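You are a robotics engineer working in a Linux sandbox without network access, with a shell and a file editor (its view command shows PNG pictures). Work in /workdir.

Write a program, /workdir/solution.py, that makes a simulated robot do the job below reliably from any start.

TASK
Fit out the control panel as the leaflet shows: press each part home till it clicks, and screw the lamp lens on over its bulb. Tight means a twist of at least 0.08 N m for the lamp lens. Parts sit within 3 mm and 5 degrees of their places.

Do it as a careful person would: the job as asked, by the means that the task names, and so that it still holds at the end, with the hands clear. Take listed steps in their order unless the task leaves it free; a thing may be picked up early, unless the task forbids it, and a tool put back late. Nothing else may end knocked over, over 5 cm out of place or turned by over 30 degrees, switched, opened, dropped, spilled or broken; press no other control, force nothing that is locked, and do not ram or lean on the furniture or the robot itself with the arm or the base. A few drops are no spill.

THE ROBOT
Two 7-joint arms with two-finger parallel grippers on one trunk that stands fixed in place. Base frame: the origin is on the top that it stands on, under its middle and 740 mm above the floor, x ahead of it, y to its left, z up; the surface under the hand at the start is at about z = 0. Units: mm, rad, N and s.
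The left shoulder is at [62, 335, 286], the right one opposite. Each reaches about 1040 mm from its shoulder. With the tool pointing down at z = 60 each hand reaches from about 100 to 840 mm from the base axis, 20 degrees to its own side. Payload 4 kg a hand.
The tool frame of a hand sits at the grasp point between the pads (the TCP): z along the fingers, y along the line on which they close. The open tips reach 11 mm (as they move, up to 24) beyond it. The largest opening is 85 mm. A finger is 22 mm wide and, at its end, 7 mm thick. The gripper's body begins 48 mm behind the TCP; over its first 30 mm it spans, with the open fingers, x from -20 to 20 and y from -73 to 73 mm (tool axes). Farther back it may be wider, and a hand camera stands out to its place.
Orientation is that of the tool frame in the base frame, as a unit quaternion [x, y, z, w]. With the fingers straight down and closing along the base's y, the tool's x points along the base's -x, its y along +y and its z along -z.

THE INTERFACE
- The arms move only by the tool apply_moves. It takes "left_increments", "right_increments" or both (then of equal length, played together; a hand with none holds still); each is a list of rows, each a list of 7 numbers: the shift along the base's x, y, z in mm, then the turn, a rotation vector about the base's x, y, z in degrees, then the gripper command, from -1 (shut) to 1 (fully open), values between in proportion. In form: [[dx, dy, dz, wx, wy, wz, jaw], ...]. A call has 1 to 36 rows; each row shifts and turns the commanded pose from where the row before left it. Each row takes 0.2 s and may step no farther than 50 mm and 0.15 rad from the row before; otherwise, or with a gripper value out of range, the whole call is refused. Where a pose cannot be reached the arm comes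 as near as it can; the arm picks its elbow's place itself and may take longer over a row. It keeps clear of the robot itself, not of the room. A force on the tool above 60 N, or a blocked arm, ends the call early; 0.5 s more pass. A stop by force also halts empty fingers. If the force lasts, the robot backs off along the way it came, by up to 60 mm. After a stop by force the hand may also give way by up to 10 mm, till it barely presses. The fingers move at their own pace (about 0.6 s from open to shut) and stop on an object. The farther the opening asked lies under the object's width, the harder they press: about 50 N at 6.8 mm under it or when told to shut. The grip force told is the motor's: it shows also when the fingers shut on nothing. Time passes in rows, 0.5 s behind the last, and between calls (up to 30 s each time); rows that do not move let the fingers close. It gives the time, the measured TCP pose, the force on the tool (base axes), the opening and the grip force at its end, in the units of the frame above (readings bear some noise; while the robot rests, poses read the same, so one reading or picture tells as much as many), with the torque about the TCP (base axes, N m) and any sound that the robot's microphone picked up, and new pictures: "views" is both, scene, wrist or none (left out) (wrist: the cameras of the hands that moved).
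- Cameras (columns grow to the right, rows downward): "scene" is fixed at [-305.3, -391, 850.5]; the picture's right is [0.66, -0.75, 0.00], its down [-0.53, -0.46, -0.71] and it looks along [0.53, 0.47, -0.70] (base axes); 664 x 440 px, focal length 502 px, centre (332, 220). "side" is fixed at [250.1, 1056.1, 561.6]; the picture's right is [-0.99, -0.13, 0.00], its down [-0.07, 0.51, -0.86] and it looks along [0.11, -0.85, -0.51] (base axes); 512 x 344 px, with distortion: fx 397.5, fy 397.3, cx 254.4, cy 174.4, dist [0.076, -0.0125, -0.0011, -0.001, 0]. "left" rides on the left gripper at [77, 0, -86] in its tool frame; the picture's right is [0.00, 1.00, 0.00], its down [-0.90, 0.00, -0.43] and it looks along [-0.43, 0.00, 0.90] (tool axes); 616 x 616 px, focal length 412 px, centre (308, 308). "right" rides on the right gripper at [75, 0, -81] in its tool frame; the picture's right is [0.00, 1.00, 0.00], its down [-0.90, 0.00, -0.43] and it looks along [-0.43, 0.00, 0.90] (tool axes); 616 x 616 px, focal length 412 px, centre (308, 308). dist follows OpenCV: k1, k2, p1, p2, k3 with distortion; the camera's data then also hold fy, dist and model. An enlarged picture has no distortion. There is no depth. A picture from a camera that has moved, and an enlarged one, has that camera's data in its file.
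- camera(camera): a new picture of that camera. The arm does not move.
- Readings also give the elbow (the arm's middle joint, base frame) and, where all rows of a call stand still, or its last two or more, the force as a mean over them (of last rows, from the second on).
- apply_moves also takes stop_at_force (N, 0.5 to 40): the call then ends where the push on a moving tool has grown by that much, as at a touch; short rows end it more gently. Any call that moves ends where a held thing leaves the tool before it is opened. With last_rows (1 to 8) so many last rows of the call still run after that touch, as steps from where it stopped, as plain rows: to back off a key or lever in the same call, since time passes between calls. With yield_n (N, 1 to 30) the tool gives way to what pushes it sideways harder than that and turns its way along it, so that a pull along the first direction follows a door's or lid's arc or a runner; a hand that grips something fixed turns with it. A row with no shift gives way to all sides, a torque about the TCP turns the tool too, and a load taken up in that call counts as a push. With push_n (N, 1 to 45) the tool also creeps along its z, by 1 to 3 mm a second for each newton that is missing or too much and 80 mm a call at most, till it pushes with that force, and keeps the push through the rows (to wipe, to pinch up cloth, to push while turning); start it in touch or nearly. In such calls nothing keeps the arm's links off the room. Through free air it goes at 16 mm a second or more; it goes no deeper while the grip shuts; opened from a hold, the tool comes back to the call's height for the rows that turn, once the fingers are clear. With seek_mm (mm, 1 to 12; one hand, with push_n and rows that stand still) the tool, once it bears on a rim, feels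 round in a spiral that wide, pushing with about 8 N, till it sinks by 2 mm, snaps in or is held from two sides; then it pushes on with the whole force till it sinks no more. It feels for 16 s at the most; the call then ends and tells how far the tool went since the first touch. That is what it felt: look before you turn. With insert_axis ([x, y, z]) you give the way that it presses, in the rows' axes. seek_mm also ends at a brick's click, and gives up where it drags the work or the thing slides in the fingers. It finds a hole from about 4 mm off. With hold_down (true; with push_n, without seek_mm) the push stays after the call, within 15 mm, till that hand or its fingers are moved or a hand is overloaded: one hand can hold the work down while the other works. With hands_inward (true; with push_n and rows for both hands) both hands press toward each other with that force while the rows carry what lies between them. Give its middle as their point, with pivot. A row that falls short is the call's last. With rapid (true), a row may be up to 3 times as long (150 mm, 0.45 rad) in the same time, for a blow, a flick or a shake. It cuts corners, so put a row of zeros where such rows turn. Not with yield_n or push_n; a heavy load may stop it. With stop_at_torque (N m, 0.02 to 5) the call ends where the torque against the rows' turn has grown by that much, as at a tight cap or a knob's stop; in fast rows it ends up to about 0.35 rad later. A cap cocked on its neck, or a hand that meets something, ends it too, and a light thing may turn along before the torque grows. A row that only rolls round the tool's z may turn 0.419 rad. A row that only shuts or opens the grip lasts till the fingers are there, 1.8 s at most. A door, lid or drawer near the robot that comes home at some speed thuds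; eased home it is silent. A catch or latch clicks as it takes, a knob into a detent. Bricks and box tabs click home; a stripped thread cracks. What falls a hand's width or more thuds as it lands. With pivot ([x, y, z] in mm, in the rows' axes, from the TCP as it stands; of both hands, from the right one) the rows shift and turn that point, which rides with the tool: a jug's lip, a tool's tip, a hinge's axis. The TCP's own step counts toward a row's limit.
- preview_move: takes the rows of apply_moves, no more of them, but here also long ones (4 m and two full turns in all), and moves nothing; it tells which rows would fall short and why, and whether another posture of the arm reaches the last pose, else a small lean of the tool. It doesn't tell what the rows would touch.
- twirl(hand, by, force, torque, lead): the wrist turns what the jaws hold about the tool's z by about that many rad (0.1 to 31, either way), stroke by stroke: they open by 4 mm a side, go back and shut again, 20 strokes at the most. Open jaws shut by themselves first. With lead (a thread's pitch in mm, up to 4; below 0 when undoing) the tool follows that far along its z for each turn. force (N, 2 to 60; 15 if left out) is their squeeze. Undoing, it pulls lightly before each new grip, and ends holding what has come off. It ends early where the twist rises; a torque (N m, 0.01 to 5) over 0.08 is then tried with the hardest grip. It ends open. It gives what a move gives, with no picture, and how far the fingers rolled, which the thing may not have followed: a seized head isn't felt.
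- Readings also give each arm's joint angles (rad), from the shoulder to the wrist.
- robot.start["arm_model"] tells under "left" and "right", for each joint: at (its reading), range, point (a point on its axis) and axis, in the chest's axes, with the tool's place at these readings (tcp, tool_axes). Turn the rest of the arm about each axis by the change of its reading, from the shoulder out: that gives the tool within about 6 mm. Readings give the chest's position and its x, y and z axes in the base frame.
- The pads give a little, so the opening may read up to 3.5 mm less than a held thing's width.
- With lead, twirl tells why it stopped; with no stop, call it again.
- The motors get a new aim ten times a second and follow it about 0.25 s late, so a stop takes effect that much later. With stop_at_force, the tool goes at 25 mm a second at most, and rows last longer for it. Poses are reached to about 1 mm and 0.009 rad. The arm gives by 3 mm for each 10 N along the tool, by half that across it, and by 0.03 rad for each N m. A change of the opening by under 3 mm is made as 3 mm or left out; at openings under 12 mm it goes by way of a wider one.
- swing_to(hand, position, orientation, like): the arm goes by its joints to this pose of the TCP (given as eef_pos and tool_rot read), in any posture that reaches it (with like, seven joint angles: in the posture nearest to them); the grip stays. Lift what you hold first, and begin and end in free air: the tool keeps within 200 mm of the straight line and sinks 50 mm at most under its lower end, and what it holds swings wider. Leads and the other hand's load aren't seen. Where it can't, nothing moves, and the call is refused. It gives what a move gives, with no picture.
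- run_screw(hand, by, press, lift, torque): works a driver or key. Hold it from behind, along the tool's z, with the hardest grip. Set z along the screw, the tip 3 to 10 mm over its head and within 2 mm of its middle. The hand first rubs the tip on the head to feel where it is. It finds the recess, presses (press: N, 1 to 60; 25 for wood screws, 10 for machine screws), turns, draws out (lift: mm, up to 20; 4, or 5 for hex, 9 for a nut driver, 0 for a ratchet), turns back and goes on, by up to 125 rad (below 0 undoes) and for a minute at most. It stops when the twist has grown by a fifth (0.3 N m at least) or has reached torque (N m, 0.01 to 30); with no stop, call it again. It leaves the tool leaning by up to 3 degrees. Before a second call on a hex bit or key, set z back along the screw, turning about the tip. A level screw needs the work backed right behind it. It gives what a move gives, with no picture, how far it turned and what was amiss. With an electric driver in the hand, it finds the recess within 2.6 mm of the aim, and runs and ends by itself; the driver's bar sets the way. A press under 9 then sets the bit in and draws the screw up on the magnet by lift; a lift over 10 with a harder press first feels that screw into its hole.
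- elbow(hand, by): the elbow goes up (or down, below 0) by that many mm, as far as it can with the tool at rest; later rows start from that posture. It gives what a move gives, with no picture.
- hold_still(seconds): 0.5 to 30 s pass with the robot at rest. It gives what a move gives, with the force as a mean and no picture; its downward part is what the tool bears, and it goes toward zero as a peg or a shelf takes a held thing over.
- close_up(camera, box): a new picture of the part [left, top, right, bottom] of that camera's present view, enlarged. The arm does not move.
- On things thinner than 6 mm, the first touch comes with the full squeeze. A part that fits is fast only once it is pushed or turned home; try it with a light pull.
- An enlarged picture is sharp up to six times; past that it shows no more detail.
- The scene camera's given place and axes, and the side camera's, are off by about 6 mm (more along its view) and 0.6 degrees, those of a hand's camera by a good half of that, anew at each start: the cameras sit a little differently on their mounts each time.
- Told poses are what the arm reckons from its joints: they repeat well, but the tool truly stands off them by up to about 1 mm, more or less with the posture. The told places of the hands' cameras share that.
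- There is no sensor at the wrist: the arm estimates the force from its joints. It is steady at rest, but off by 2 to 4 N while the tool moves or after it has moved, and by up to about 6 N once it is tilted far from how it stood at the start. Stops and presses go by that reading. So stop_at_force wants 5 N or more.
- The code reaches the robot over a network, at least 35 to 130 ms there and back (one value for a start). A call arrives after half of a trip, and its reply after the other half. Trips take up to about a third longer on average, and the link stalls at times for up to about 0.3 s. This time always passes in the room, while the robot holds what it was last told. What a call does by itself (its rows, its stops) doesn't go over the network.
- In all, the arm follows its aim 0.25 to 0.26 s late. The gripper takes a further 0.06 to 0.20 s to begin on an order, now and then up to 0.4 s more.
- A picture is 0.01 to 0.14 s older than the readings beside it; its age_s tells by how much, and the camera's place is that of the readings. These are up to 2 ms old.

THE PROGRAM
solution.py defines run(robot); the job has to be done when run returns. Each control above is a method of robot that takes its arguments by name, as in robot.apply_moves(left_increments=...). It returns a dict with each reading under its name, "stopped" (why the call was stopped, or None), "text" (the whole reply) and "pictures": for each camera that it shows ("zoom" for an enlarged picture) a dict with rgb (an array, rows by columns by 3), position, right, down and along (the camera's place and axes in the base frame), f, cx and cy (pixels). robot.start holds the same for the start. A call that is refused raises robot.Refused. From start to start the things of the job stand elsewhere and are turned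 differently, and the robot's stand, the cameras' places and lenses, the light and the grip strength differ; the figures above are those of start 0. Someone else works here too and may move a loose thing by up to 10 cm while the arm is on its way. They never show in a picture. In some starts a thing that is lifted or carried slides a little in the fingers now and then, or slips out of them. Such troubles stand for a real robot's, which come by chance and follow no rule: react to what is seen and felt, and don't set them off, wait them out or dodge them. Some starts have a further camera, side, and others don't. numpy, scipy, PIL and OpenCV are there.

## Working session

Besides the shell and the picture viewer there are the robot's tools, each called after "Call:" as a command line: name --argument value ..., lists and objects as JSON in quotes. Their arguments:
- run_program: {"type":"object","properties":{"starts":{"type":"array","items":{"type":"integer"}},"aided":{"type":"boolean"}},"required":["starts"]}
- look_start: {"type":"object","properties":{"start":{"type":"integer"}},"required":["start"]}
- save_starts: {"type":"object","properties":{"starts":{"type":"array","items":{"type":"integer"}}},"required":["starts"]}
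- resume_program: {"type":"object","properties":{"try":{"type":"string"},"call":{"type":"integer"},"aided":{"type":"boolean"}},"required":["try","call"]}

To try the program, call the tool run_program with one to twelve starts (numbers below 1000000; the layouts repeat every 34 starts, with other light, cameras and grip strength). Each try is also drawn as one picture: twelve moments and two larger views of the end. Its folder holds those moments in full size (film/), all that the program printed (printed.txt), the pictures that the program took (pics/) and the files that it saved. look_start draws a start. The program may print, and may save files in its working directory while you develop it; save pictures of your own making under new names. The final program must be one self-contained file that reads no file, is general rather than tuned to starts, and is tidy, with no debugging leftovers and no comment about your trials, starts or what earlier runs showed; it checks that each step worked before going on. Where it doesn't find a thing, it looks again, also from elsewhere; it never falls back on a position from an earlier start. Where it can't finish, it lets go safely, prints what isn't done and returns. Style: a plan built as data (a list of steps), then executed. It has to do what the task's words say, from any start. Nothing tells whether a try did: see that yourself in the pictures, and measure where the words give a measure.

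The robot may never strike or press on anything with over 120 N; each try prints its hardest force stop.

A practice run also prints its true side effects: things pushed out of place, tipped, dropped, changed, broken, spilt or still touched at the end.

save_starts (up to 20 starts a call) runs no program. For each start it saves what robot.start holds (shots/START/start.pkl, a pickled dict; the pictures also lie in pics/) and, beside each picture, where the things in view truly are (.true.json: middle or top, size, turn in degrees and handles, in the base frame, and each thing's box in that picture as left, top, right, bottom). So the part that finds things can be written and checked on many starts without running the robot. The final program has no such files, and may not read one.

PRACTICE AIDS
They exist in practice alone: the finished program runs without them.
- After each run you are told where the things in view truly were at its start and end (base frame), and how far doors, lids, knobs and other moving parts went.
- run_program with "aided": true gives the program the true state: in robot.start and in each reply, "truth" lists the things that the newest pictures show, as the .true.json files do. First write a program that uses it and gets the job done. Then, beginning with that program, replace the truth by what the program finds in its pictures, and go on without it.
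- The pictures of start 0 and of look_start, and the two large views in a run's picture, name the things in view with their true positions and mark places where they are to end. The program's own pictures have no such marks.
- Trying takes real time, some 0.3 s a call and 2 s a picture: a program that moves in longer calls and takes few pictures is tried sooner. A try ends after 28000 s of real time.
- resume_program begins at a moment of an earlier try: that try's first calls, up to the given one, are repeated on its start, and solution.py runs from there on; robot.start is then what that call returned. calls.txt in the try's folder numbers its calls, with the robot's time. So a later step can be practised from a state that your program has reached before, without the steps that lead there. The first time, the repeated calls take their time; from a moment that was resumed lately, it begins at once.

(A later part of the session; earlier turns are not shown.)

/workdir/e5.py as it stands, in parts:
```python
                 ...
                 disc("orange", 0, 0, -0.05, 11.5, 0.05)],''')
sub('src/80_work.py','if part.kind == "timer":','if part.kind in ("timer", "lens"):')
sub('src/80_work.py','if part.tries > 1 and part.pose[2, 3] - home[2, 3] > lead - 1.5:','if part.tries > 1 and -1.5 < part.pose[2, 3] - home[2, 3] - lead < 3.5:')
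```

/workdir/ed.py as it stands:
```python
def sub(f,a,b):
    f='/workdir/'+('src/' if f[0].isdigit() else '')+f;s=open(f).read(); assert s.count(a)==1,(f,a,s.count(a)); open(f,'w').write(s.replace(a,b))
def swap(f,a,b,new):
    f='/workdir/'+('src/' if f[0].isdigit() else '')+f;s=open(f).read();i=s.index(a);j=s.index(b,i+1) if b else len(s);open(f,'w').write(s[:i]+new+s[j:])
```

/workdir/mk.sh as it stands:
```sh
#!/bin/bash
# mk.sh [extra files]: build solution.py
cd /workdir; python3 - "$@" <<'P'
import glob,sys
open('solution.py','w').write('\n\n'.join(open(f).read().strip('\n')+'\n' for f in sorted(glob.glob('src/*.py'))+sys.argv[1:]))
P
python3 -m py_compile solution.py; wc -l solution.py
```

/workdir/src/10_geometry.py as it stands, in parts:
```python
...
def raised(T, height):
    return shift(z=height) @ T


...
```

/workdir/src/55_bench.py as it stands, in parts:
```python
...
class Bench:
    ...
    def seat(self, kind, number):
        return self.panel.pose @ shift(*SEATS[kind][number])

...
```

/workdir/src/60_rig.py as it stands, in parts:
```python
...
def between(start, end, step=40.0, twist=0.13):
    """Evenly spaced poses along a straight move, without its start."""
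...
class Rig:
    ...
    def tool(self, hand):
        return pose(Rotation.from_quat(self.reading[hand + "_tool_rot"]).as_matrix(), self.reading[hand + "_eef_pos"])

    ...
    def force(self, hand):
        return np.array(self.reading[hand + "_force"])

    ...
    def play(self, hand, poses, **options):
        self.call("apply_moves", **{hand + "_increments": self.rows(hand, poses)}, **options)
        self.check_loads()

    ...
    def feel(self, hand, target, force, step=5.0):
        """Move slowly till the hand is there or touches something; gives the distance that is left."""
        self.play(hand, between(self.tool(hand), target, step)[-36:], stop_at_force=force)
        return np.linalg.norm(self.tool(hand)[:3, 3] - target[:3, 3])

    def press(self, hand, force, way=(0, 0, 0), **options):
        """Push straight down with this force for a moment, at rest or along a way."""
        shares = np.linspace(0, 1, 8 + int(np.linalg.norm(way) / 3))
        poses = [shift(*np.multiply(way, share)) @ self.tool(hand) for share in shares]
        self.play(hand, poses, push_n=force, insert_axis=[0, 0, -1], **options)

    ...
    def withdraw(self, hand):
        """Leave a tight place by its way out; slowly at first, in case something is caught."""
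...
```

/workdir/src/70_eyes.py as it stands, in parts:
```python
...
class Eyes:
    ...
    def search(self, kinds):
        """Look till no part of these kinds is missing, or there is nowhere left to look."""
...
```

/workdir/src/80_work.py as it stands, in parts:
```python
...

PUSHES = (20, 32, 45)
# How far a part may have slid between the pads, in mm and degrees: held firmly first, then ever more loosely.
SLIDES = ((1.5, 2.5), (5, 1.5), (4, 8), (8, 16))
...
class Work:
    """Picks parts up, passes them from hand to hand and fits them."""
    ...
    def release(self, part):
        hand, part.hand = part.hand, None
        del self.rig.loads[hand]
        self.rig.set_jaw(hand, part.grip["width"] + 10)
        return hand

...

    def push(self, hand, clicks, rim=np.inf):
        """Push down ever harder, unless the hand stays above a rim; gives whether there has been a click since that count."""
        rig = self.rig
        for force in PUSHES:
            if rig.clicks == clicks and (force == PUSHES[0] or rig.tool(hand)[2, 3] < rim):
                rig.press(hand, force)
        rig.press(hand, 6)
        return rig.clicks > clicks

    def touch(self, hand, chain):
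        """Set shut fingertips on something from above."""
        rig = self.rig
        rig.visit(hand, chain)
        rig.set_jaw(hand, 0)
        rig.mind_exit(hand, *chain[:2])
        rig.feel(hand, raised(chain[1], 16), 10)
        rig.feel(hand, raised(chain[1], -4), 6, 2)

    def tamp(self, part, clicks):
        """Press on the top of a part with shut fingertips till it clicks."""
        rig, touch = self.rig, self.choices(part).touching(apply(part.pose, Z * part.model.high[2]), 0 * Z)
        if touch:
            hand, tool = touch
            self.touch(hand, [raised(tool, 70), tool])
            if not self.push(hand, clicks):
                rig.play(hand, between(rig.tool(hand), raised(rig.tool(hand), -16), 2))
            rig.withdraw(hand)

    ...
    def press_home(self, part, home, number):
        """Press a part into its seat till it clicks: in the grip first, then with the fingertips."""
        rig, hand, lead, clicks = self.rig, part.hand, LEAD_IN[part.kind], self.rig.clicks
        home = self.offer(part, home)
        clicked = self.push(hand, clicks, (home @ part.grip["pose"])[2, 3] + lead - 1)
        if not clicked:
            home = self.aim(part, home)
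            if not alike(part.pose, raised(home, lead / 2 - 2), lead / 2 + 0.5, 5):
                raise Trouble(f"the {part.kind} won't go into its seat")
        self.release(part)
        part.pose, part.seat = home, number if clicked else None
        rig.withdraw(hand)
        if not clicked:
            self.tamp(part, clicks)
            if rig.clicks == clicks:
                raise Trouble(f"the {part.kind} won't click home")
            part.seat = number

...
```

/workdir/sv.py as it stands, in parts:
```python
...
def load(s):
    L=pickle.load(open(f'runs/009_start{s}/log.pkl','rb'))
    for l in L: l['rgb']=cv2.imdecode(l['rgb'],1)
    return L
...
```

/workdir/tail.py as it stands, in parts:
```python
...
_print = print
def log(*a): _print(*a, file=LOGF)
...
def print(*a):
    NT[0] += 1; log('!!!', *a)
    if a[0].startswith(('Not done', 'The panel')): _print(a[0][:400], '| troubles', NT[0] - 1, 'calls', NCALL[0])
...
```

```bash
cd /workdir && sed -n '67,$p' /tmp/b.txt | grep -E "^ >|aim|grasp|heard|push_n': (45|15)" | cut -c1-170
```

```text
  grasp bulb right w14 merit 0.45 fits True slant 1 None
  aim bulb shift [-0.6  0.4 -0.3] tool [244.4 201.6  64.9] slant 1
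  [491 885s] apply right d[0. 0. 0.] n8 jaw0 {'push_n': 45} -> [243.9 202.3  63.1] F[ -7. -14.  44.] w13.9/51  
  aim bulb shift [-0.8  0.5 -0.1] tool [242.6 202.7  61.8] slant 1
 > tamp bulb [243. 203.  46.] None
  [504 907s] apply right d[0. 0. 0.] n8 jaw0 {'push_n': 45} -> [243.2 205.1  78.2] F[ -7. -14.  44.] w0.0/40  
 > pick_up bulb [243. 203.  46.] None
  grasp bulb right w14 merit 0.40 fits False slant 10 None
 > pass_over bulb [253. 197. 116.] right
 > put_down bulb [253. 197. 116.] right
 > pick_up bulb [141.  44.  13.] None
  grasp bulb left w9 merit 0.25 fits False slant 0 None
 > pass_over bulb [141.  54.  77.] left
  grasp bulb right w14 merit 0.45 fits True slant 45 None
  aim bulb shift [-0.6  0.3 -0.3] tool [244.6 201.7  64.2] slant 1
  [563 1018s] apply right d[0. 0. 0.] n8 jaw0 {'push_n': 45} -> [244.2 202.3  62.8] F[ -8. -16.  44.] w13.9/51  
  aim bulb shift [-0.7  0.2 -0.3] tool [242.8 202.7  62.9] slant 1
 > tamp bulb [243. 203.  45.] None
  [576 1040s] apply right d[0. 0. 0.] n8 jaw0 {'push_n': 45} -> [244.5 204.6  78.3] F[ -5. -13.  45.] w0.0/41  
 > pick_up bulb [243. 203.  45.] None
  grasp bulb right w14 merit 0.45 fits True slant 1 None
  aim bulb shift [-0.5  0.5 -0.2] tool [243.8 202.   64.3] slant 1
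  [601 1077s] apply right d[0. 0. 0.] n8 jaw0 {'push_n': 45} -> [243.5 202.7  63. ] F[ -6. -16.  45.] w13.6/51  
  aim bulb shift [-0.6  0.4 -0.4] tool [242.1 202.7  63.3] slant 1
 > tamp bulb [243. 203.  45.] None
  [614 1098s] apply right d[0. 0. 0.] n8 jaw0 {'push_n': 45} -> [243.8 204.6  78.3] F[ -6. -15.  45.] w0.0/41  
 > pick_up bulb [243. 203.  45.] None
  grasp bulb right w14 merit 0.45 fits True slant 0 None
  aim bulb shift [-0.5  0.3 -0.2] tool [243.5 202.3  64.2] slant 1
  [639 1135s] apply right d[0. 0. 0.] n8 jaw0 {'push_n': 45} -> [243.  203.1  63. ] F[ -8. -16.  45.] w13.9/51  
  aim bulb shift [-0.7  0.5 -0.2] tool [242.2 203.   62.4] slant 1
 > tamp bulb [243. 203.  46.] None
  [652 1157s] apply right d[0. 0. 0.] n8 jaw0 {'push_n': 45} -> [243.4 204.   78.1] F[ -6. -16.  45.] w0.0/41  
 > pick_up bulb [243. 203.  46.] None
  grasp bulb right w14 merit 0.45 fits True slant 1 None
  aim bulb shift [-0.5  0.3 -0.3] tool [243.4 202.2  64.3] slant 1
  [677 1193s] apply right d[0. 0. 0.] n8 jaw0 {'push_n': 45} -> [242.9 202.9  63.1] F[-10. -16.  44.] w13.9/50  
  aim bulb shift [-0.6  0.3 -0.3] tool [242.4 202.7  60.6] slant 0
 > tamp bulb [243. 203.  45.] None
  [690 1215s] apply right d[0. 0. 0.] n8 jaw0 {'push_n': 45} -> [243.3 204.8  78.1] F[ -6. -14.  45.] w0.0/41  
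 > pick_up bulb [243. 203.  45.] None
  grasp bulb right w14 merit 0.45 fits True slant 1 None
  aim bulb shift [-0.7  0.3 -0.2] tool [244.6 201.7  64.7] slant 1
  [715 1252s] apply right d[0. 0. 0.] n8 jaw0 {'push_n': 45} -> [244.1 202.3  63. ] F[ -8. -17.  45.] w13.9/50  
  aim bulb shift [-0.6  0.4 -0.2] tool [243.2 202.4  62.2] slant 1
 > tamp bulb [243. 203.  46.] None
  [728 1274s] apply right d[0. 0. 0.] n8 jaw0 {'push_n': 45} -> [243.2 204.5  78.3] F[ -6. -12.  44.] w0.0/41  
 > pick_up bulb [243. 203.  46.] None
  grasp bulb right w14 merit 0.45 fits True slant 1 None
  aim bulb shift [-0.6  0.4 -0.4] tool [244.3 201.9  64.5] slant 1
  [753 1310s] apply right d[0. 0. 0.] n8 jaw0 {'push_n': 45} -> [243.9 202.3  63. ] F[ -9. -16.  45.] w13.6/51  
  aim bulb shift [-0.7  0.4 -0.2] tool [242.4 202.8  63.2] slant 1
 > tamp bulb [243. 203.  45.] None
  [766 1332s] apply right d[0. 0. 0.] n8 jaw0 {'push_n': 45} -> [243.5 204.9  78.5] F[ -8. -14.  45.] w0.0/41  
 > pick_up bulb [243. 203.  45.] None
  grasp bulb right w14 merit 0.45 fits True slant 1 None
  aim bulb shift [-0.5  0.3 -0.5] tool [243.8 201.6  63.5] slant 1
  [791 1370s] apply right d[0. 0. 0.] n8 jaw0 {'push_n': 45} -> [243.3 202.6  63.1] F[ -8. -14.  44.] w13.9/50  [('heard', 'snap')]
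```

```bash
cd /workdir; cp -r src src_036; sed -n '448,452p;461,465p' runs/036_start2016/calls.txt | cut -c1-150; grep -h "heard" runs/03[3-6]*/log.txt | grep -o "push_n': [0-9]*\|stop_at_force': [0-9]*" | sort | uniq -c; cat > x_push.py <<'E'
RESUME=('036_start2016',463)
def run(robot):
    w=Work(robot); rig=w.rig; h='right'
    def show(t): _print(t, rig.tool(h)[:3,3].round(1), rig.force(h).round(1), rig.reading.get('heard'), (rig.reading['stopped'] or '')[:60])
    show('start')
    total=np.zeros(3)
    for f in (20,20,20,20,26,26,32,32,38,38,45,45):
        ease=0.2*rig.force(h)*[1,1,0]; total+=ease
        rig.press(h,f,ease); show((f,total.round(1)))
        if rig.clicks: break
    rig.press(h,6,-total); show('end')
E
./mk.sh tail.py x_push.py
```

```text
448 815.7 s close_up
449 816.8 s apply_moves
450 819.0 s apply_moves
451 821.1 s apply_moves
452 823.3 s apply_moves
461 835.2 s apply_moves
462 838.0 s apply_moves
463 840.8 s apply_moves
464 842.9 s apply_moves
465 845.1 s apply_moves
    162 push_n': 20
    207 push_n': 32
     45 push_n': 45
      2 stop_at_force': 10
2727 solution.py
```

Call:
resume_program --try "036_start2016" --call 463 --aided true

```text
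start 2016: the program ran to its end; ended at 878 s after 13 calls; force stops 0; side effects: cp bulb is still touched; picture: runs/037_start2016/film.png
truly, at the start (base frame, mm): porcelain fuse middle [310.0, 280.0, 12.0], turned -102.0 degrees; porcelain fuse middle [302.0, 536.0, 12.0], turned 170.0 degrees; porcelain fuse middle [390.0, 476.0, 12.0], turned -5.0 degrees; link plug middle [444.0, 248.0, 7.0], turned 155.0 degrees; link plug middle [457.0, 324.0, 7.0], turned 91.0 degrees; blue relay middle [406.0, -233.0, 32.0], turned 7.0 degrees; blue relay middle [461.0, -325.0, 11.0], turned 80.0 degrees; blue relay middle [252.0, -368.0, 11.0], turned -118.0 degrees; brake timer middle [53.0, -148.0, 22.0], turned -10.0 degrees; pilot bulb middle [265.0, -143.0, 7.0], turned 89.0 degrees; lamp lens middle [172.0, 293.0, 15.0], turned 17.0 degrees; green button head middle [118.0, 129.0, 8.0], turned 82.0 degrees; black button head middle [344.0, -122.0, 8.0], turned -78.0 degrees; red button head middle [178.0, -235.0, 12.0], turned 126.0 degrees; leaflet middle [573.0, -38.0, 133.0], turned -91.0 degrees; relay holder middle [379.0, -267.0, 9.0], turned -90.0 degrees
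truly, at the end (base frame, mm): porcelain fuse middle [388.0, 205.0, 35.0], turned 90.0 degrees; porcelain fuse middle [388.0, 101.0, 35.0], turned -90.0 degrees; porcelain fuse middle [388.0, 153.0, 35.0], turned 90.0 degrees; link plug middle [388.0, -38.0, 30.0], turned 90.0 degrees; link plug middle [388.0, 32.0, 30.0], turned 90.0 degrees; blue relay middle [403.0, -228.0, 27.0], turned -23.0 degrees; blue relay middle [310.0, 93.0, 40.0], turned 90.0 degrees; blue relay middle [294.0, -373.0, 11.0], turned -167.0 degrees; brake timer middle [310.0, -4.0, 47.0], turned -90.0 degrees; pilot bulb middle [244.0, 202.0, 42.0], turned -91.0 degrees; lamp lens middle [172.0, 293.0, 15.0], turned 17.0 degrees; green button head middle [118.0, 129.0, 8.0], turned 82.0 degrees; black button head middle [344.0, -122.0, 8.0], turned -78.0 degrees; red button head middle [178.0, -235.0, 12.0], turned 126.0 degrees; fuse holder middle [285.0, 390.0, 9.0], turned -90.0 degrees; leaflet middle [573.0, -38.0, 133.0], turned -91.0 degrees
start [243.2 203.   78.2] [-1.2 -0.9 -0.2] None stopped in row 10 (right hand): the force on the tool change
(20, array([-0.2, -0.2,  0. ])) [243.2 203.3  77.9] [-3.4 -8.  19.6] None 
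(20, array([-0.9, -1.8,  0. ])) [243.2 203.2  77.9] [-2.9 -5.4 19. ] None 
(20, array([-1.5, -2.9,  0. ])) [243.2 203.   77.9] [-0.9 -2.1 19. ] None 
(20, array([-1.7, -3.3,  0. ])) [243.2 203.   77.9] [-1.1 -2.7 20.7] None 
(26, array([-1.9, -3.8,  0. ])) [243.1 202.9  77.8] [-1.9 -2.7 25.6] None 
(26, array([-2.3, -4.4,  0. ])) [243.1 202.9  77.8] [-0.8 -1.4 24.6] None 
(32, array([-2.4, -4.6,  0. ])) [243.1 202.9  77.8] [-1.9 -4.1 31.6] None 
(32, array([-2.8, -5.5,  0. ])) [243.  202.8  77.8] [-0.7 -2.5 30.9] None 
(38, array([-3., -6.,  0.])) [243.  202.8  77.7] [-1.6 -5.3 37.6] None 
(38, array([-3.3, -7. ,  0. ])) [243.  202.7  77.7] [-1.1 -2.4 36.5] None 
(45, array([-3.5, -7.5,  0. ])) [243.  202.7  77.7] [-2.4 -4.3 44.6] None 
(45, array([-4. , -8.4,  0. ])) [243.  202.7  77.7] [-1.6 -3.  44.1] None 
end [242.8 201.4  78. ] [-3.2 -3.9  9.2] None
```

```bash
cd /workdir && python3 - <<'E'
import pickle
for n in (59,60,61,62,63,64):
    d=pickle.load(open(f'/workdir/runs/036_start2016/v{n:03d}.pkl','rb')); print(n,d['call'],[t['centre'] for t in d['truth'] if 'bulb' in t['name']])
E
for f in runs/03[3-6]*/log.txt; do awk '/=====/{s=$4" "$5} /heard/&&/snap/{match($0,/push_n.: [0-9]+/); printf "%s %s\n", s, substr($0,RSTART+9,2)}' $f; done | sed 's/^the //; s/ [123] / /; s/ cpu//' | sort | uniq -c | tr '\n' ';' | tr -s ' '; sed -i 's/463/450/' x_push.py; ./mk.sh tail.py x_push.py
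```

```text
59 448 [[245.0, 202.0, 63.0]]
60 456 [[244.0, 202.0, 44.0]]
61 476 [[244.0, 202.0, 44.0]]
62 486 [[245.0, 201.0, 62.0]]
63 494 [[244.0, 202.0, 44.0]]
64 514 [[244.0, 202.0, 44.0]]
 1 black 09; 18 black 20; 13 black 32; 6 bulb 20; 24 bulb 32; 2 bulb 45; 61 fuse 20; 34 fuse 32; 1 fuse 45; 15 green 20; 17 green 32; 39 link plug 20; 25 link plug 32; 14 red 20; 1 red 21; 17 red 32; 54 relay 32; 42 relay 45; 9 timer 20; 23 timer 32;2727 solution.py
```

Call:
resume_program --try "036_start2016" --call 450 --aided true

```text
start 2016: the program ran to its end; ended at 849 s after 10 calls; force stops 0; side effects: cp bulb is still touched; picture: runs/038_start2016/film.png
truly, at the start (base frame, mm): porcelain fuse middle [310.0, 280.0, 12.0], turned -102.0 degrees; porcelain fuse middle [302.0, 536.0, 12.0], turned 170.0 degrees; porcelain fuse middle [390.0, 476.0, 12.0], turned -5.0 degrees; link plug middle [444.0, 248.0, 7.0], turned 155.0 degrees; link plug middle [457.0, 324.0, 7.0], turned 91.0 degrees; blue relay middle [406.0, -233.0, 32.0], turned 7.0 degrees; blue relay middle [461.0, -325.0, 11.0], turned 80.0 degrees; blue relay middle [252.0, -368.0, 11.0], turned -118.0 degrees; brake timer middle [53.0, -148.0, 22.0], turned -10.0 degrees; pilot bulb middle [265.0, -143.0, 7.0], turned 89.0 degrees; lamp lens middle [172.0, 293.0, 15.0], turned 17.0 degrees; green button head middle [118.0, 129.0, 8.0], turned 82.0 degrees; black button head middle [344.0, -122.0, 8.0], turned -78.0 degrees; red button head middle [178.0, -235.0, 12.0], turned 126.0 degrees; leaflet middle [573.0, -38.0, 133.0], turned -91.0 degrees; relay holder middle [379.0, -267.0, 9.0], turned -90.0 degrees
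truly, at the end (base frame, mm): porcelain fuse middle [388.0, 205.0, 35.0], turned 90.0 degrees; porcelain fuse middle [388.0, 101.0, 35.0], turned -90.0 degrees; porcelain fuse middle [388.0, 153.0, 35.0], turned 90.0 degrees; link plug middle [388.0, -38.0, 30.0], turned 90.0 degrees; link plug middle [388.0, 32.0, 30.0], turned 90.0 degrees; blue relay middle [403.0, -228.0, 27.0], turned -23.0 degrees; blue relay middle [310.0, 93.0, 40.0], turned 90.0 degrees; blue relay middle [294.0, -373.0, 11.0], turned -167.0 degrees; brake timer middle [310.0, -4.0, 47.0], turned -90.0 degrees; pilot bulb middle [244.0, 202.0, 42.0], turned -90.0 degrees; lamp lens middle [172.0, 293.0, 15.0], turned 17.0 degrees; green button head middle [118.0, 129.0, 8.0], turned 82.0 degrees; black button head middle [344.0, -122.0, 8.0], turned -78.0 degrees; red button head middle [178.0, -235.0, 12.0], turned 126.0 degrees; fuse holder middle [285.0, 390.0, 9.0], turned -90.0 degrees; leaflet middle [573.0, -38.0, 133.0], turned -91.0 degrees
start [243.  202.6  65. ] [-2.6  0.4  5.1] None 
(20, array([-0.5,  0.1,  0. ])) [242.9 202.8  64.8] [-3.6 -4.4 20. ] None 
(20, array([-1.2, -0.8,  0. ])) [242.8 202.7  64.8] [-2.7 -3.4 19.7] None 
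(20, array([-1.8, -1.5,  0. ])) [242.7 202.7  64.8] [-1.9 -2.7 21. ] None 
(20, array([-2.2, -2. ,  0. ])) [242.7 202.6  64.8] [-0.7 -0.5 18.5] None 
(26, array([-2.3, -2.1,  0. ])) [242.6 202.7  64.7] [-1.5 -4.2 27.2] None 
(26, array([-2.6, -3. ,  0. ])) [242.6 202.7  64.7] [-1.8 -4.  27.3] None 
(32, array([-3. , -3.8,  0. ])) [242.4 202.3  64.1] [-1.9 -2.9 30.8] None 
(32, array([-3.3, -4.3,  0. ])) [242.3 202.2  64.1] [-1.1 -2.8 32.1] None 
(38, array([-3.6, -4.9,  0. ])) [242.4 202.3  63.1] [-2.4 -5.  36.6] snap 
end [242.6 202.5  63.2] [-2.8 -0.6  5.8] None
```

```bash
cd /workdir && cat > side.py <<'E'
import glob,re,sys,numpy as np,collections
D=collections.defaultdict(list)
for f in sum([glob.glob(f'/workdir/runs/{p}*/log.txt') for p in sys.argv[1:]],[]):
    for l in open(f):
        m=re.search(r"\{'push_n': (\d+)\}.*F\[(.*?)\]",l)
        if m: F=[float(x) for x in m[2].split()]; D[int(m[1])].append((np.hypot(*F[:2]),'snap' in l))
for k in sorted(D): a=np.array(D[k]); print(k,len(a),'snaps',int(a[:,1].sum()),'side',np.percentile(a[:,0],[10,50,90,100]).round(1))
E
python3 side.py 033 034 035; PYTHONPATH=. python3 - <<'E'
from ed import *
swap('80_work.py','    def push(self','    def touch(self','''    def push(self, hand, clicks, forces, rim=np.inf):
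        """Push down ever harder, unless the hand stays above a rim; gives whether there has been a click since that count.
        The arm bends sideways under a push, which jams the part, so each push gives way to the side load of the last."""
        rig, way, eased = self.rig, np.zeros(3), np.zeros(3)
        for force in forces:
            rig.press(hand, min(force, HARDEST_PRESS), way)
            if force > HARDEST_PRESS and rig.clicks == clicks:
                rig.feel(hand, raised(rig.tool(hand), -10), force - HARDEST_PRESS, 0.5)
            eased, way = eased + way, ARM_GIVE * rig.force(hand) * [1, 1, 0]
            if rig.clicks > clicks or rig.tool(hand)[2, 3] >= rim:
                break
        rig.press(hand, 6, -eased)
        return rig.clicks > clicks

''')
sub('80_work.py','''            if not self.push(hand, clicks):
                rig.play(hand, between(rig.tool(hand), raised(rig.tool(hand), -16), 2))
''','''            self.push(hand, clicks, TAMPS)
''')
sub('80_work.py','self.push(hand, clicks, (home','self.push(hand, clicks, PUSHES, (home')
sub('80_work.py','PUSHES = (20, 32, 45)\n','PUSHES, TAMPS, HARDEST_PRESS = (20, 32, 45, 45), (20, 32, 45, 45, 45, 53), 45\nARM_GIVE = 0.25\n')
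E
cat > x_push.py <<'E'
RESUME=('036_start2016',450)
def run(robot):
    w=Work(robot); rig=w.rig; h='right'; part=rig.loads[h]
    w.push(h,0,(20,)); w.release(part); part.pose=w.bench.seat('bulb',0); rig.withdraw(h)
    w.tamp(part,0); w.tamp(part,rig.clicks)
E
./mk.sh tail.py x_push.py
```

```text
6 315 snaps 0 side [1.  2.2 4.2 6.3]
8 4 snaps 0 side [3.  3.7 4.8 5.1]
20 313 snaps 121 side [ 2.8  5.7  8.5 12.1]
32 190 snaps 156 side [ 4.9  8.9 13.9 19.7]
45 34 snaps 33 side [ 6.3 11.7 17.  22.5]
2726 solution.py
```

Call:
resume_program --try "036_start2016" --call 450 --aided true

```text
start 2016: the program ran to its end; ended at 884 s after 29 calls; force stops 0; side effects: none; picture: runs/039_start2016/film.png
truly, at the start (base frame, mm): porcelain fuse middle [310.0, 280.0, 12.0], turned -102.0 degrees; porcelain fuse middle [302.0, 536.0, 12.0], turned 170.0 degrees; porcelain fuse middle [390.0, 476.0, 12.0], turned -5.0 degrees; link plug middle [444.0, 248.0, 7.0], turned 155.0 degrees; link plug middle [457.0, 324.0, 7.0], turned 91.0 degrees; blue relay middle [406.0, -233.0, 32.0], turned 7.0 degrees; blue relay middle [461.0, -325.0, 11.0], turned 80.0 degrees; blue relay middle [252.0, -368.0, 11.0], turned -118.0 degrees; brake timer middle [53.0, -148.0, 22.0], turned -10.0 degrees; pilot bulb middle [265.0, -143.0, 7.0], turned 89.0 degrees; lamp lens middle [172.0, 293.0, 15.0], turned 17.0 degrees; green button head middle [118.0, 129.0, 8.0], turned 82.0 degrees; black button head middle [344.0, -122.0, 8.0], turned -78.0 degrees; red button head middle [178.0, -235.0, 12.0], turned 126.0 degrees; leaflet middle [573.0, -38.0, 133.0], turned -91.0 degrees; relay holder middle [379.0, -267.0, 9.0], turned -90.0 degrees
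truly, at the end (base frame, mm): porcelain fuse middle [388.0, 205.0, 35.0], turned 90.0 degrees; porcelain fuse middle [388.0, 101.0, 35.0], turned -90.0 degrees; porcelain fuse middle [388.0, 153.0, 35.0], turned 90.0 degrees; link plug middle [388.0, -38.0, 30.0], turned 90.0 degrees; link plug middle [388.0, 32.0, 30.0], turned 90.0 degrees; blue relay middle [403.0, -228.0, 27.0], turned -23.0 degrees; blue relay middle [310.0, 93.0, 40.0], turned 90.0 degrees; blue relay middle [294.0, -373.0, 11.0], turned -167.0 degrees; brake timer middle [310.0, -4.0, 47.0], turned -90.0 degrees; pilot bulb middle [244.0, 202.0, 42.0], turned -92.0 degrees; lamp lens middle [172.0, 293.0, 15.0], turned 17.0 degrees; green button head middle [118.0, 129.0, 8.0], turned 82.0 degrees; black button head middle [344.0, -122.0, 8.0], turned -78.0 degrees; red button head middle [178.0, -235.0, 12.0], turned 126.0 degrees; fuse holder middle [285.0, 390.0, 9.0], turned -90.0 degrees; leaflet middle [573.0, -38.0, 133.0], turned -91.0 degrees
```

```bash
cd /workdir && cut -c1-175 runs/039_start2016/log.txt | sed 's/apply right //'
```

```text
  [451 830s] d[0. 0. 0.] n8 jaw0 {'push_n': 20} -> [242.9 202.8  64.8] F[-4. -4. 20.] w13.9/51  
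  [452 832s] d[0. 0. 0.] n8 jaw0 {'push_n': 6} -> [242.9 202.6  64.9] F[-2.  1.  5.] w13.9/50  
  [453 833s] d[0. 0. 0.] n1 jaw24  -> [242.9 202.4  64.9] F[ 0.  1. -0.] w24.0/0  
  [454 834s] d[ 0.  0. 15.] n3 jaw24 {'stop_at_force': 25} -> [244.6 201.6  76.6] F[-2. -1. -1.] w24.0/0  
  [455 835s] d[-1.7  0.8 57.2] n2 jaw24  -> [243.3 202.2 134.6] F[-1.  2. -1.] w24.0/0  
 > tamp bulb [244. 202.  46.] None
  [456 836s] d[ 1.1 -0.2 13.3] n1 jaw24  -> [244.  202.5 146.9] F[-1.  1. -4.] w24.0/0  
  [457 838s] d[0. 0. 0.] n1 jaw0  -> [244.1 202.5 146.8] F[-0.  1. -3.] w0.0/39  
  [458 840s] d[  0.3  -0.5 -52.9] n11 jaw0 {'stop_at_force': 10} -> [243.9 202.3  94.5] F[-2.  0. -1.] w0.0/39  
  [459 843s] d[  0.5  -0.3 -20.6] n11 jaw0 {'stop_at_force': 6} -> [243.8 202.3  79.6] F[-0.  1.  0.] w0.0/41 stopped in row 11 (right hand): TOUCH; the commanded 
  [460 845s] d[0. 0. 0.] n8 jaw0 {'push_n': 20} -> [243.8 203.2  79.1] F[-3. -4. 20.] w0.0/41  
  [461 847s] d[-0.7 -1.   0. ] n8 jaw0 {'push_n': 32} -> [243.8 203.7  78.4] F[-3. -5. 32.] w0.0/41  
  [462 850s] d[-0.8 -1.3  0. ] n8 jaw0 {'push_n': 45} -> [243.7 203.5  78.3] F[-4. -9. 45.] w0.0/40  
  [463 852s] d[-1.  -2.3  0. ] n8 jaw0 {'push_n': 45} -> [243.5 203.   77.9] F[-2. -9. 45.] w0.0/41  [('heard', 'snap')]
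  [464 854s] d[2.5 4.7 0. ] n9 jaw0 {'push_n': 6} -> [243.6 202.6  78.2] F[-2. -2.  8.] w0.0/41  
  [465 855s] d[ 0.  0. 15.] n3 jaw0 {'stop_at_force': 25} -> [244.1 202.6  88.7] F[-0. -0. -2.] w0.0/39  
  [466 856s] d[-0.5  0.  59.2] n2 jaw0  -> [244.5 202.1 148.1] F[-1.  0. -3.] w0.0/39  
 > tamp bulb [244. 202.  46.] None
  [467 857s] d[-0.1 -0.1 -0.2] n1 jaw0  -> [244.  202.8 147.2] F[-2. -1. -2.] w0.0/39  
  [468 860s] d[  0.4  -0.8 -53.3] n11 jaw0 {'stop_at_force': 10} -> [243.8 201.2  94.6] F[-2.  0. -0.] w0.0/39  
  [469 863s] d[  0.6   0.8 -20.7] n11 jaw0 {'stop_at_force': 6} -> [244.6 201.8  78.4] F[-0.  0.  1.] w0.0/38 stopped in row 11 (right hand): TOUCH; the commanded 
  [470 865s] d[0. 0. 0.] n8 jaw0 {'push_n': 20} -> [244.6 201.9  78.1] F[-2. -7. 21.] w0.0/41  
  [471 867s] d[-0.6 -1.7  0. ] n8 jaw0 {'push_n': 32} -> [244.7 202.   78. ] F[ -3. -10.  32.] w0.0/41  
  [472 870s] d[-0.7 -2.5  0. ] n8 jaw0 {'push_n': 45} -> [244.6 202.1  77.9] F[ -3. -11.  45.] w0.0/41  
  [473 872s] d[-0.8 -2.7  0. ] n8 jaw0 {'push_n': 45} -> [244.5 201.8  78. ] F[-2. -6. 43.] w0.0/41  
  [474 874s] d[-0.6 -1.5  0. ] n8 jaw0 {'push_n': 45} -> [244.5 201.8  77.9] F[-2. -6. 44.] w0.0/41  
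  [475 876s] d[-0.4 -1.4  0. ] n8 jaw0 {'push_n': 45} -> [244.4 201.6  77.9] F[-0. -3. 45.] w0.0/41  
  [476 879s] d[  0.   0. -10.] n20 jaw0 {'stop_at_force': 8} -> [244.5 201.7  78.6] F[-2.  0. -0.] w0.0/39 stopped in row 11 (right hand): TOUCH; the commanded pos
  [477 882s] d[3.1 9.9 0. ] n11 jaw0 {'push_n': 6} -> [247.9 211.6  75.6] F[0. 2. 1.] w0.0/39  
  [478 883s] d[ 0.  0. 15.] n3 jaw0 {'stop_at_force': 25} -> [247.6 211.4  89.4] F[-2.  2. -2.] w0.0/39  
  [479 884s] d[ 0.3  0.2 58.5] n2 jaw0  -> [247.4 211.2 147.7] F[-0.  0.  0.] w0.0/39  
```

```bash
cd /workdir && PYTHONPATH=. python3 - <<'E'
from ed import *
swap('80_work.py','    def push(self','    def touch(self','''    def push(self, hand, clicks, rim=np.inf, shove=False):
        """Push down ever harder, unless the hand stays above a rim; gives whether there has been a click since that count.
        The arm bends sideways under a push, which jams the part, so each push gives way to the side load of the last."""
        rig, way, eased = self.rig, np.zeros(3), np.zeros(3)
        for force in PUSHES:
            rig.press(hand, force, way)
            eased, way = eased + way, ARM_GIVE * rig.force(hand) * [1, 1, 0]
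            if rig.clicks > clicks or rig.tool(hand)[2, 3] > rim or rig.reading["stopped"]:
                break
        else:
            if shove:
                rig.feel(hand, raised(rig.tool(hand), -10), SHOVE, 0.5)
        if not rig.reading["stopped"]:
            rig.press(hand, 6, -eased)
        return rig.clicks > clicks

''')
sub('80_work.py','self.push(hand, clicks, TAMPS)','self.push(hand, clicks, shove=True)')
sub('80_work.py','self.push(hand, clicks, PUSHES, (home','self.push(hand, clicks, (home')
sub('80_work.py','PUSHES, TAMPS, HARDEST_PRESS = (20, 32, 45, 45), (20, 32, 45, 45, 45, 53), 45\nARM_GIVE = 0.25\n','''# The pushes on a part, what a last shove adds to them, and by how many mm the arm gives for each N of side load.
PUSHES, SHOVE, ARM_GIVE = (20, 32, 45, 45, 45), 8, 0.3
''')
E
./mk.sh tail.py; sed -n 318,350p runs/036_start2020/log.txt | cut -c1-150
```

```text
2721 solution.py
  [304 574s] swing right   -> [224.7 -86.7 194.1] F[-1.  2. -0.] w62.8/0  
  [305 576s] swing right   -> [ 285.5 -220.   205. ] F[-2.  2. -1.] w62.8/0  
  [306 579s] swing right   -> [ 337.6 -364.8  187.2] F[ 0.  1. -1.] w62.8/0  
  [307 581s] apply right d[0. 0. 0.] n1 jaw85  -> [ 337.3 -364.5  187. ] F[-0.  1. -1.] w85.0/0  
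  view 46 right None
  REFUSED swing_to right [ 1.3   0.7   2.55  2.37 -0.38  1.39 -2.75] swing_to was refused: it found no way there; nothing moved
  [310 585s] swing right   -> [ 249.4 -403.1  229.4] F[ 2. -1. -0.] w85.0/0  
  REFUSED swing_to right [ 1.3   0.7   2.55  2.37 -0.38  1.39 -2.75] swing_to was refused: it found no way there; nothing moved
  [311 587s] swing right   -> [ 217.4 -395.2  240. ] F[ 1.  0. -1.] w85.0/0  
  REFUSED swing_to right [ 1.3   0.7   2.55  2.37 -0.38  1.39 -2.75] swing_to was refused: it found no way there; nothing moved
  [312 588s] apply right d[-19.3  19.7  -3. ] n3 jaw85  -> [ 208.7 -387.4  238.5] F[ 1. -1.  0.] w85.0/0  [('right hand out of reach, approached as fa
   JOINTS [ 0.73  0.73 -0.33  1.4   0.26  1.05 -1.11] [ 1.11  0.74  2.3   2.29 -0.39  1.45 -2.64]
  [313 590s] apply right d[-10.6  11.9  -1.5] n2 jaw85  -> [ 204.8 -381.   238.1] F[-0. -1.  0.] w85.0/0  [('right hand out of reach, approached as fa
   JOINTS [ 0.73  0.73 -0.33  1.4   0.26  1.05 -1.11] [ 1.45  0.56  2.43  2.33 -0.3   1.3  -2.97]
  [314 595s] apply left d[-58.1 659.8 205.4] n18 jaw28  -> [330.8 559.6 339.9] F[-1.  1.  1.] w28.1/0  
  [315 596s] apply right d[-6.8  5.7 -1.2] n1 jaw85  -> [ 204.9 -381.2  238.1] F[-0. -1.  0.] w85.0/0  [('right hand out of reach, approached as far a
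   JOINTS [-0.33  0.1   0.43  1.65 -0.05  1.4  -0.8 ] [ 1.45  0.56  2.43  2.33 -0.3   1.3  -2.97]
  [316 597s] apply right d[-6.8  5.7 -1.1] n1 jaw85  -> [ 204.9 -381.2  238.1] F[-0. -0.  0.] w85.0/0  [('right hand out of reach, approached as far a
   JOINTS [-0.33  0.1   0.43  1.65 -0.05  1.4  -0.8 ] [ 1.45  0.56  2.43  2.33 -0.3   1.3  -2.97]
  [317 600s] apply left d[  89.1 -179.7   80. ] n6 jaw28  -> [420.1 381.9 419.5] F[ 1.  1. -1.] w28.1/0  
  [318 600s] apply right d[-6.8  5.6 -1.1] n1 jaw85  -> [ 204.9 -381.1  238.1] F[-0. -1.  0.] w85.0/0  [('right hand out of reach, approached as far a
   JOINTS [ 0.01  0.12  0.18  1.38 -0.02  1.65 -1.4 ] [ 1.45  0.56  2.43  2.33 -0.3   1.31 -2.97]
  [319 601s] apply right d[-6.8  5.6 -1.1] n1 jaw85  -> [ 204.9 -381.1  238.1] F[-0. -0.  0.] w85.0/0  [('right hand out of reach, approached as far a
   JOINTS [ 0.01  0.12  0.18  1.38 -0.02  1.65 -1.4 ] [ 1.45  0.56  2.43  2.33 -0.3   1.31 -2.97]
  [320 605s] apply right d[ 89.3 119.7 -51.1] n14 jaw85  -> [ 294.6 -261.1  187.5] F[-0. -1. -0.] w85.0/0  
  view 47 right None
  find_parts v46-47 1s bulb [ 191. -366.    9.] 1.29 MISSING [] FAINT []
 > pick_up timer [ 270. -586.   22.] None
  [323 610s] apply right d[0. 0. 0.] n1 jaw60  -> [ 294.3 -261.2  187.7] F[-0. -1. -0.] w60.5/0  
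  [324 615s] swing right   -> [ 275.4 -590.9  101.2] F[-0.  0.  1.] w60.5/0  
  view 48 right [ 270. -586.   22.]
  inspect timer v[48] trust 1.20 share 0.87 moved [ 1.7 -1.2  0.5] turned 1.9 TRUTH off [ 0.2 -0.3  0.4] tilt 89/90 
  [327 619s] apply right d[ 2.4 -3.9  2.9] n1 jaw60  -> [ 278.4 -595.9  104.2] F[-1.  1. -0.] w60.5/0  
```

```bash
cd /workdir; grep -h "twirl" runs/03[3-6]*/log.txt | sed 's/.*w[0-9.]*\/[0-9]* //' | sed 's/[0-9]\.[0-9]*)/X)/' | sort | uniq -c; for f in runs/03[3-6]*/log.txt; do grep -o "rolled', [0-9.]*" $f | awk '{s+=$2} END{printf "%.1f ", s}'; done; echo; grep -h "sits lens" runs/03[5-6]*/log.txt | cut -c1-150 | head -5
```

```text
     25  [('fingers rolled', 1X), ('strokes', 5)]
      7  [('fingers rolled', 1X), ('strokes', 6)]
     10 the twist at the wrist rose to the torque asked for [('fingers rolled', X), ('strokes', 4)]
     22 the twist at the wrist rose to the torque asked for [('fingers rolled', X), ('strokes', 5)]
18.4 18.5 18.6 18.6 18.7 18.6 18.5 18.4 18.4 18.6 18.6 19.1 18.7 18.5 18.6 18.6 18.5 18.5 18.3 18.4 18.6 18.6 18.5 18.7 18.4 18.4 18.4 18.3 18.3 18.5 18.4 21.8 
  sits lens v[63] trust 1.30 share 0.97 moved [-0.   0.1 -0.2] turned 0.1 TRUTH off [-0.4 -0.  -0.2] tilt 0/0 -0.4
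  sits lens v[84] trust 1.29 share 0.94 moved [-0.6  0.2  0.6] turned 0.3 TRUTH off [ 0.8  0.4 -1.1] tilt 0/0 0.9
  sits lens v[64] trust 1.15 share 0.90 moved [-0.1 -0.1 -0.2] turned 0.4 TRUTH off [-0.3 -0.2 -0.8] tilt 0/0 0.1
  sits lens v[66] trust 1.33 share 0.96 moved [-0.   0.1 -0.2] turned 0.2 TRUTH off [ 0.2 -0.  -0.5] tilt 0/0 0.6
  sits lens v[63] trust 1.26 share 0.93 moved [ 0.4 -0.  -0. ] turned 0.3 TRUTH off [ 0.2  0.7 -0.7] tilt 0/0 0.4
```

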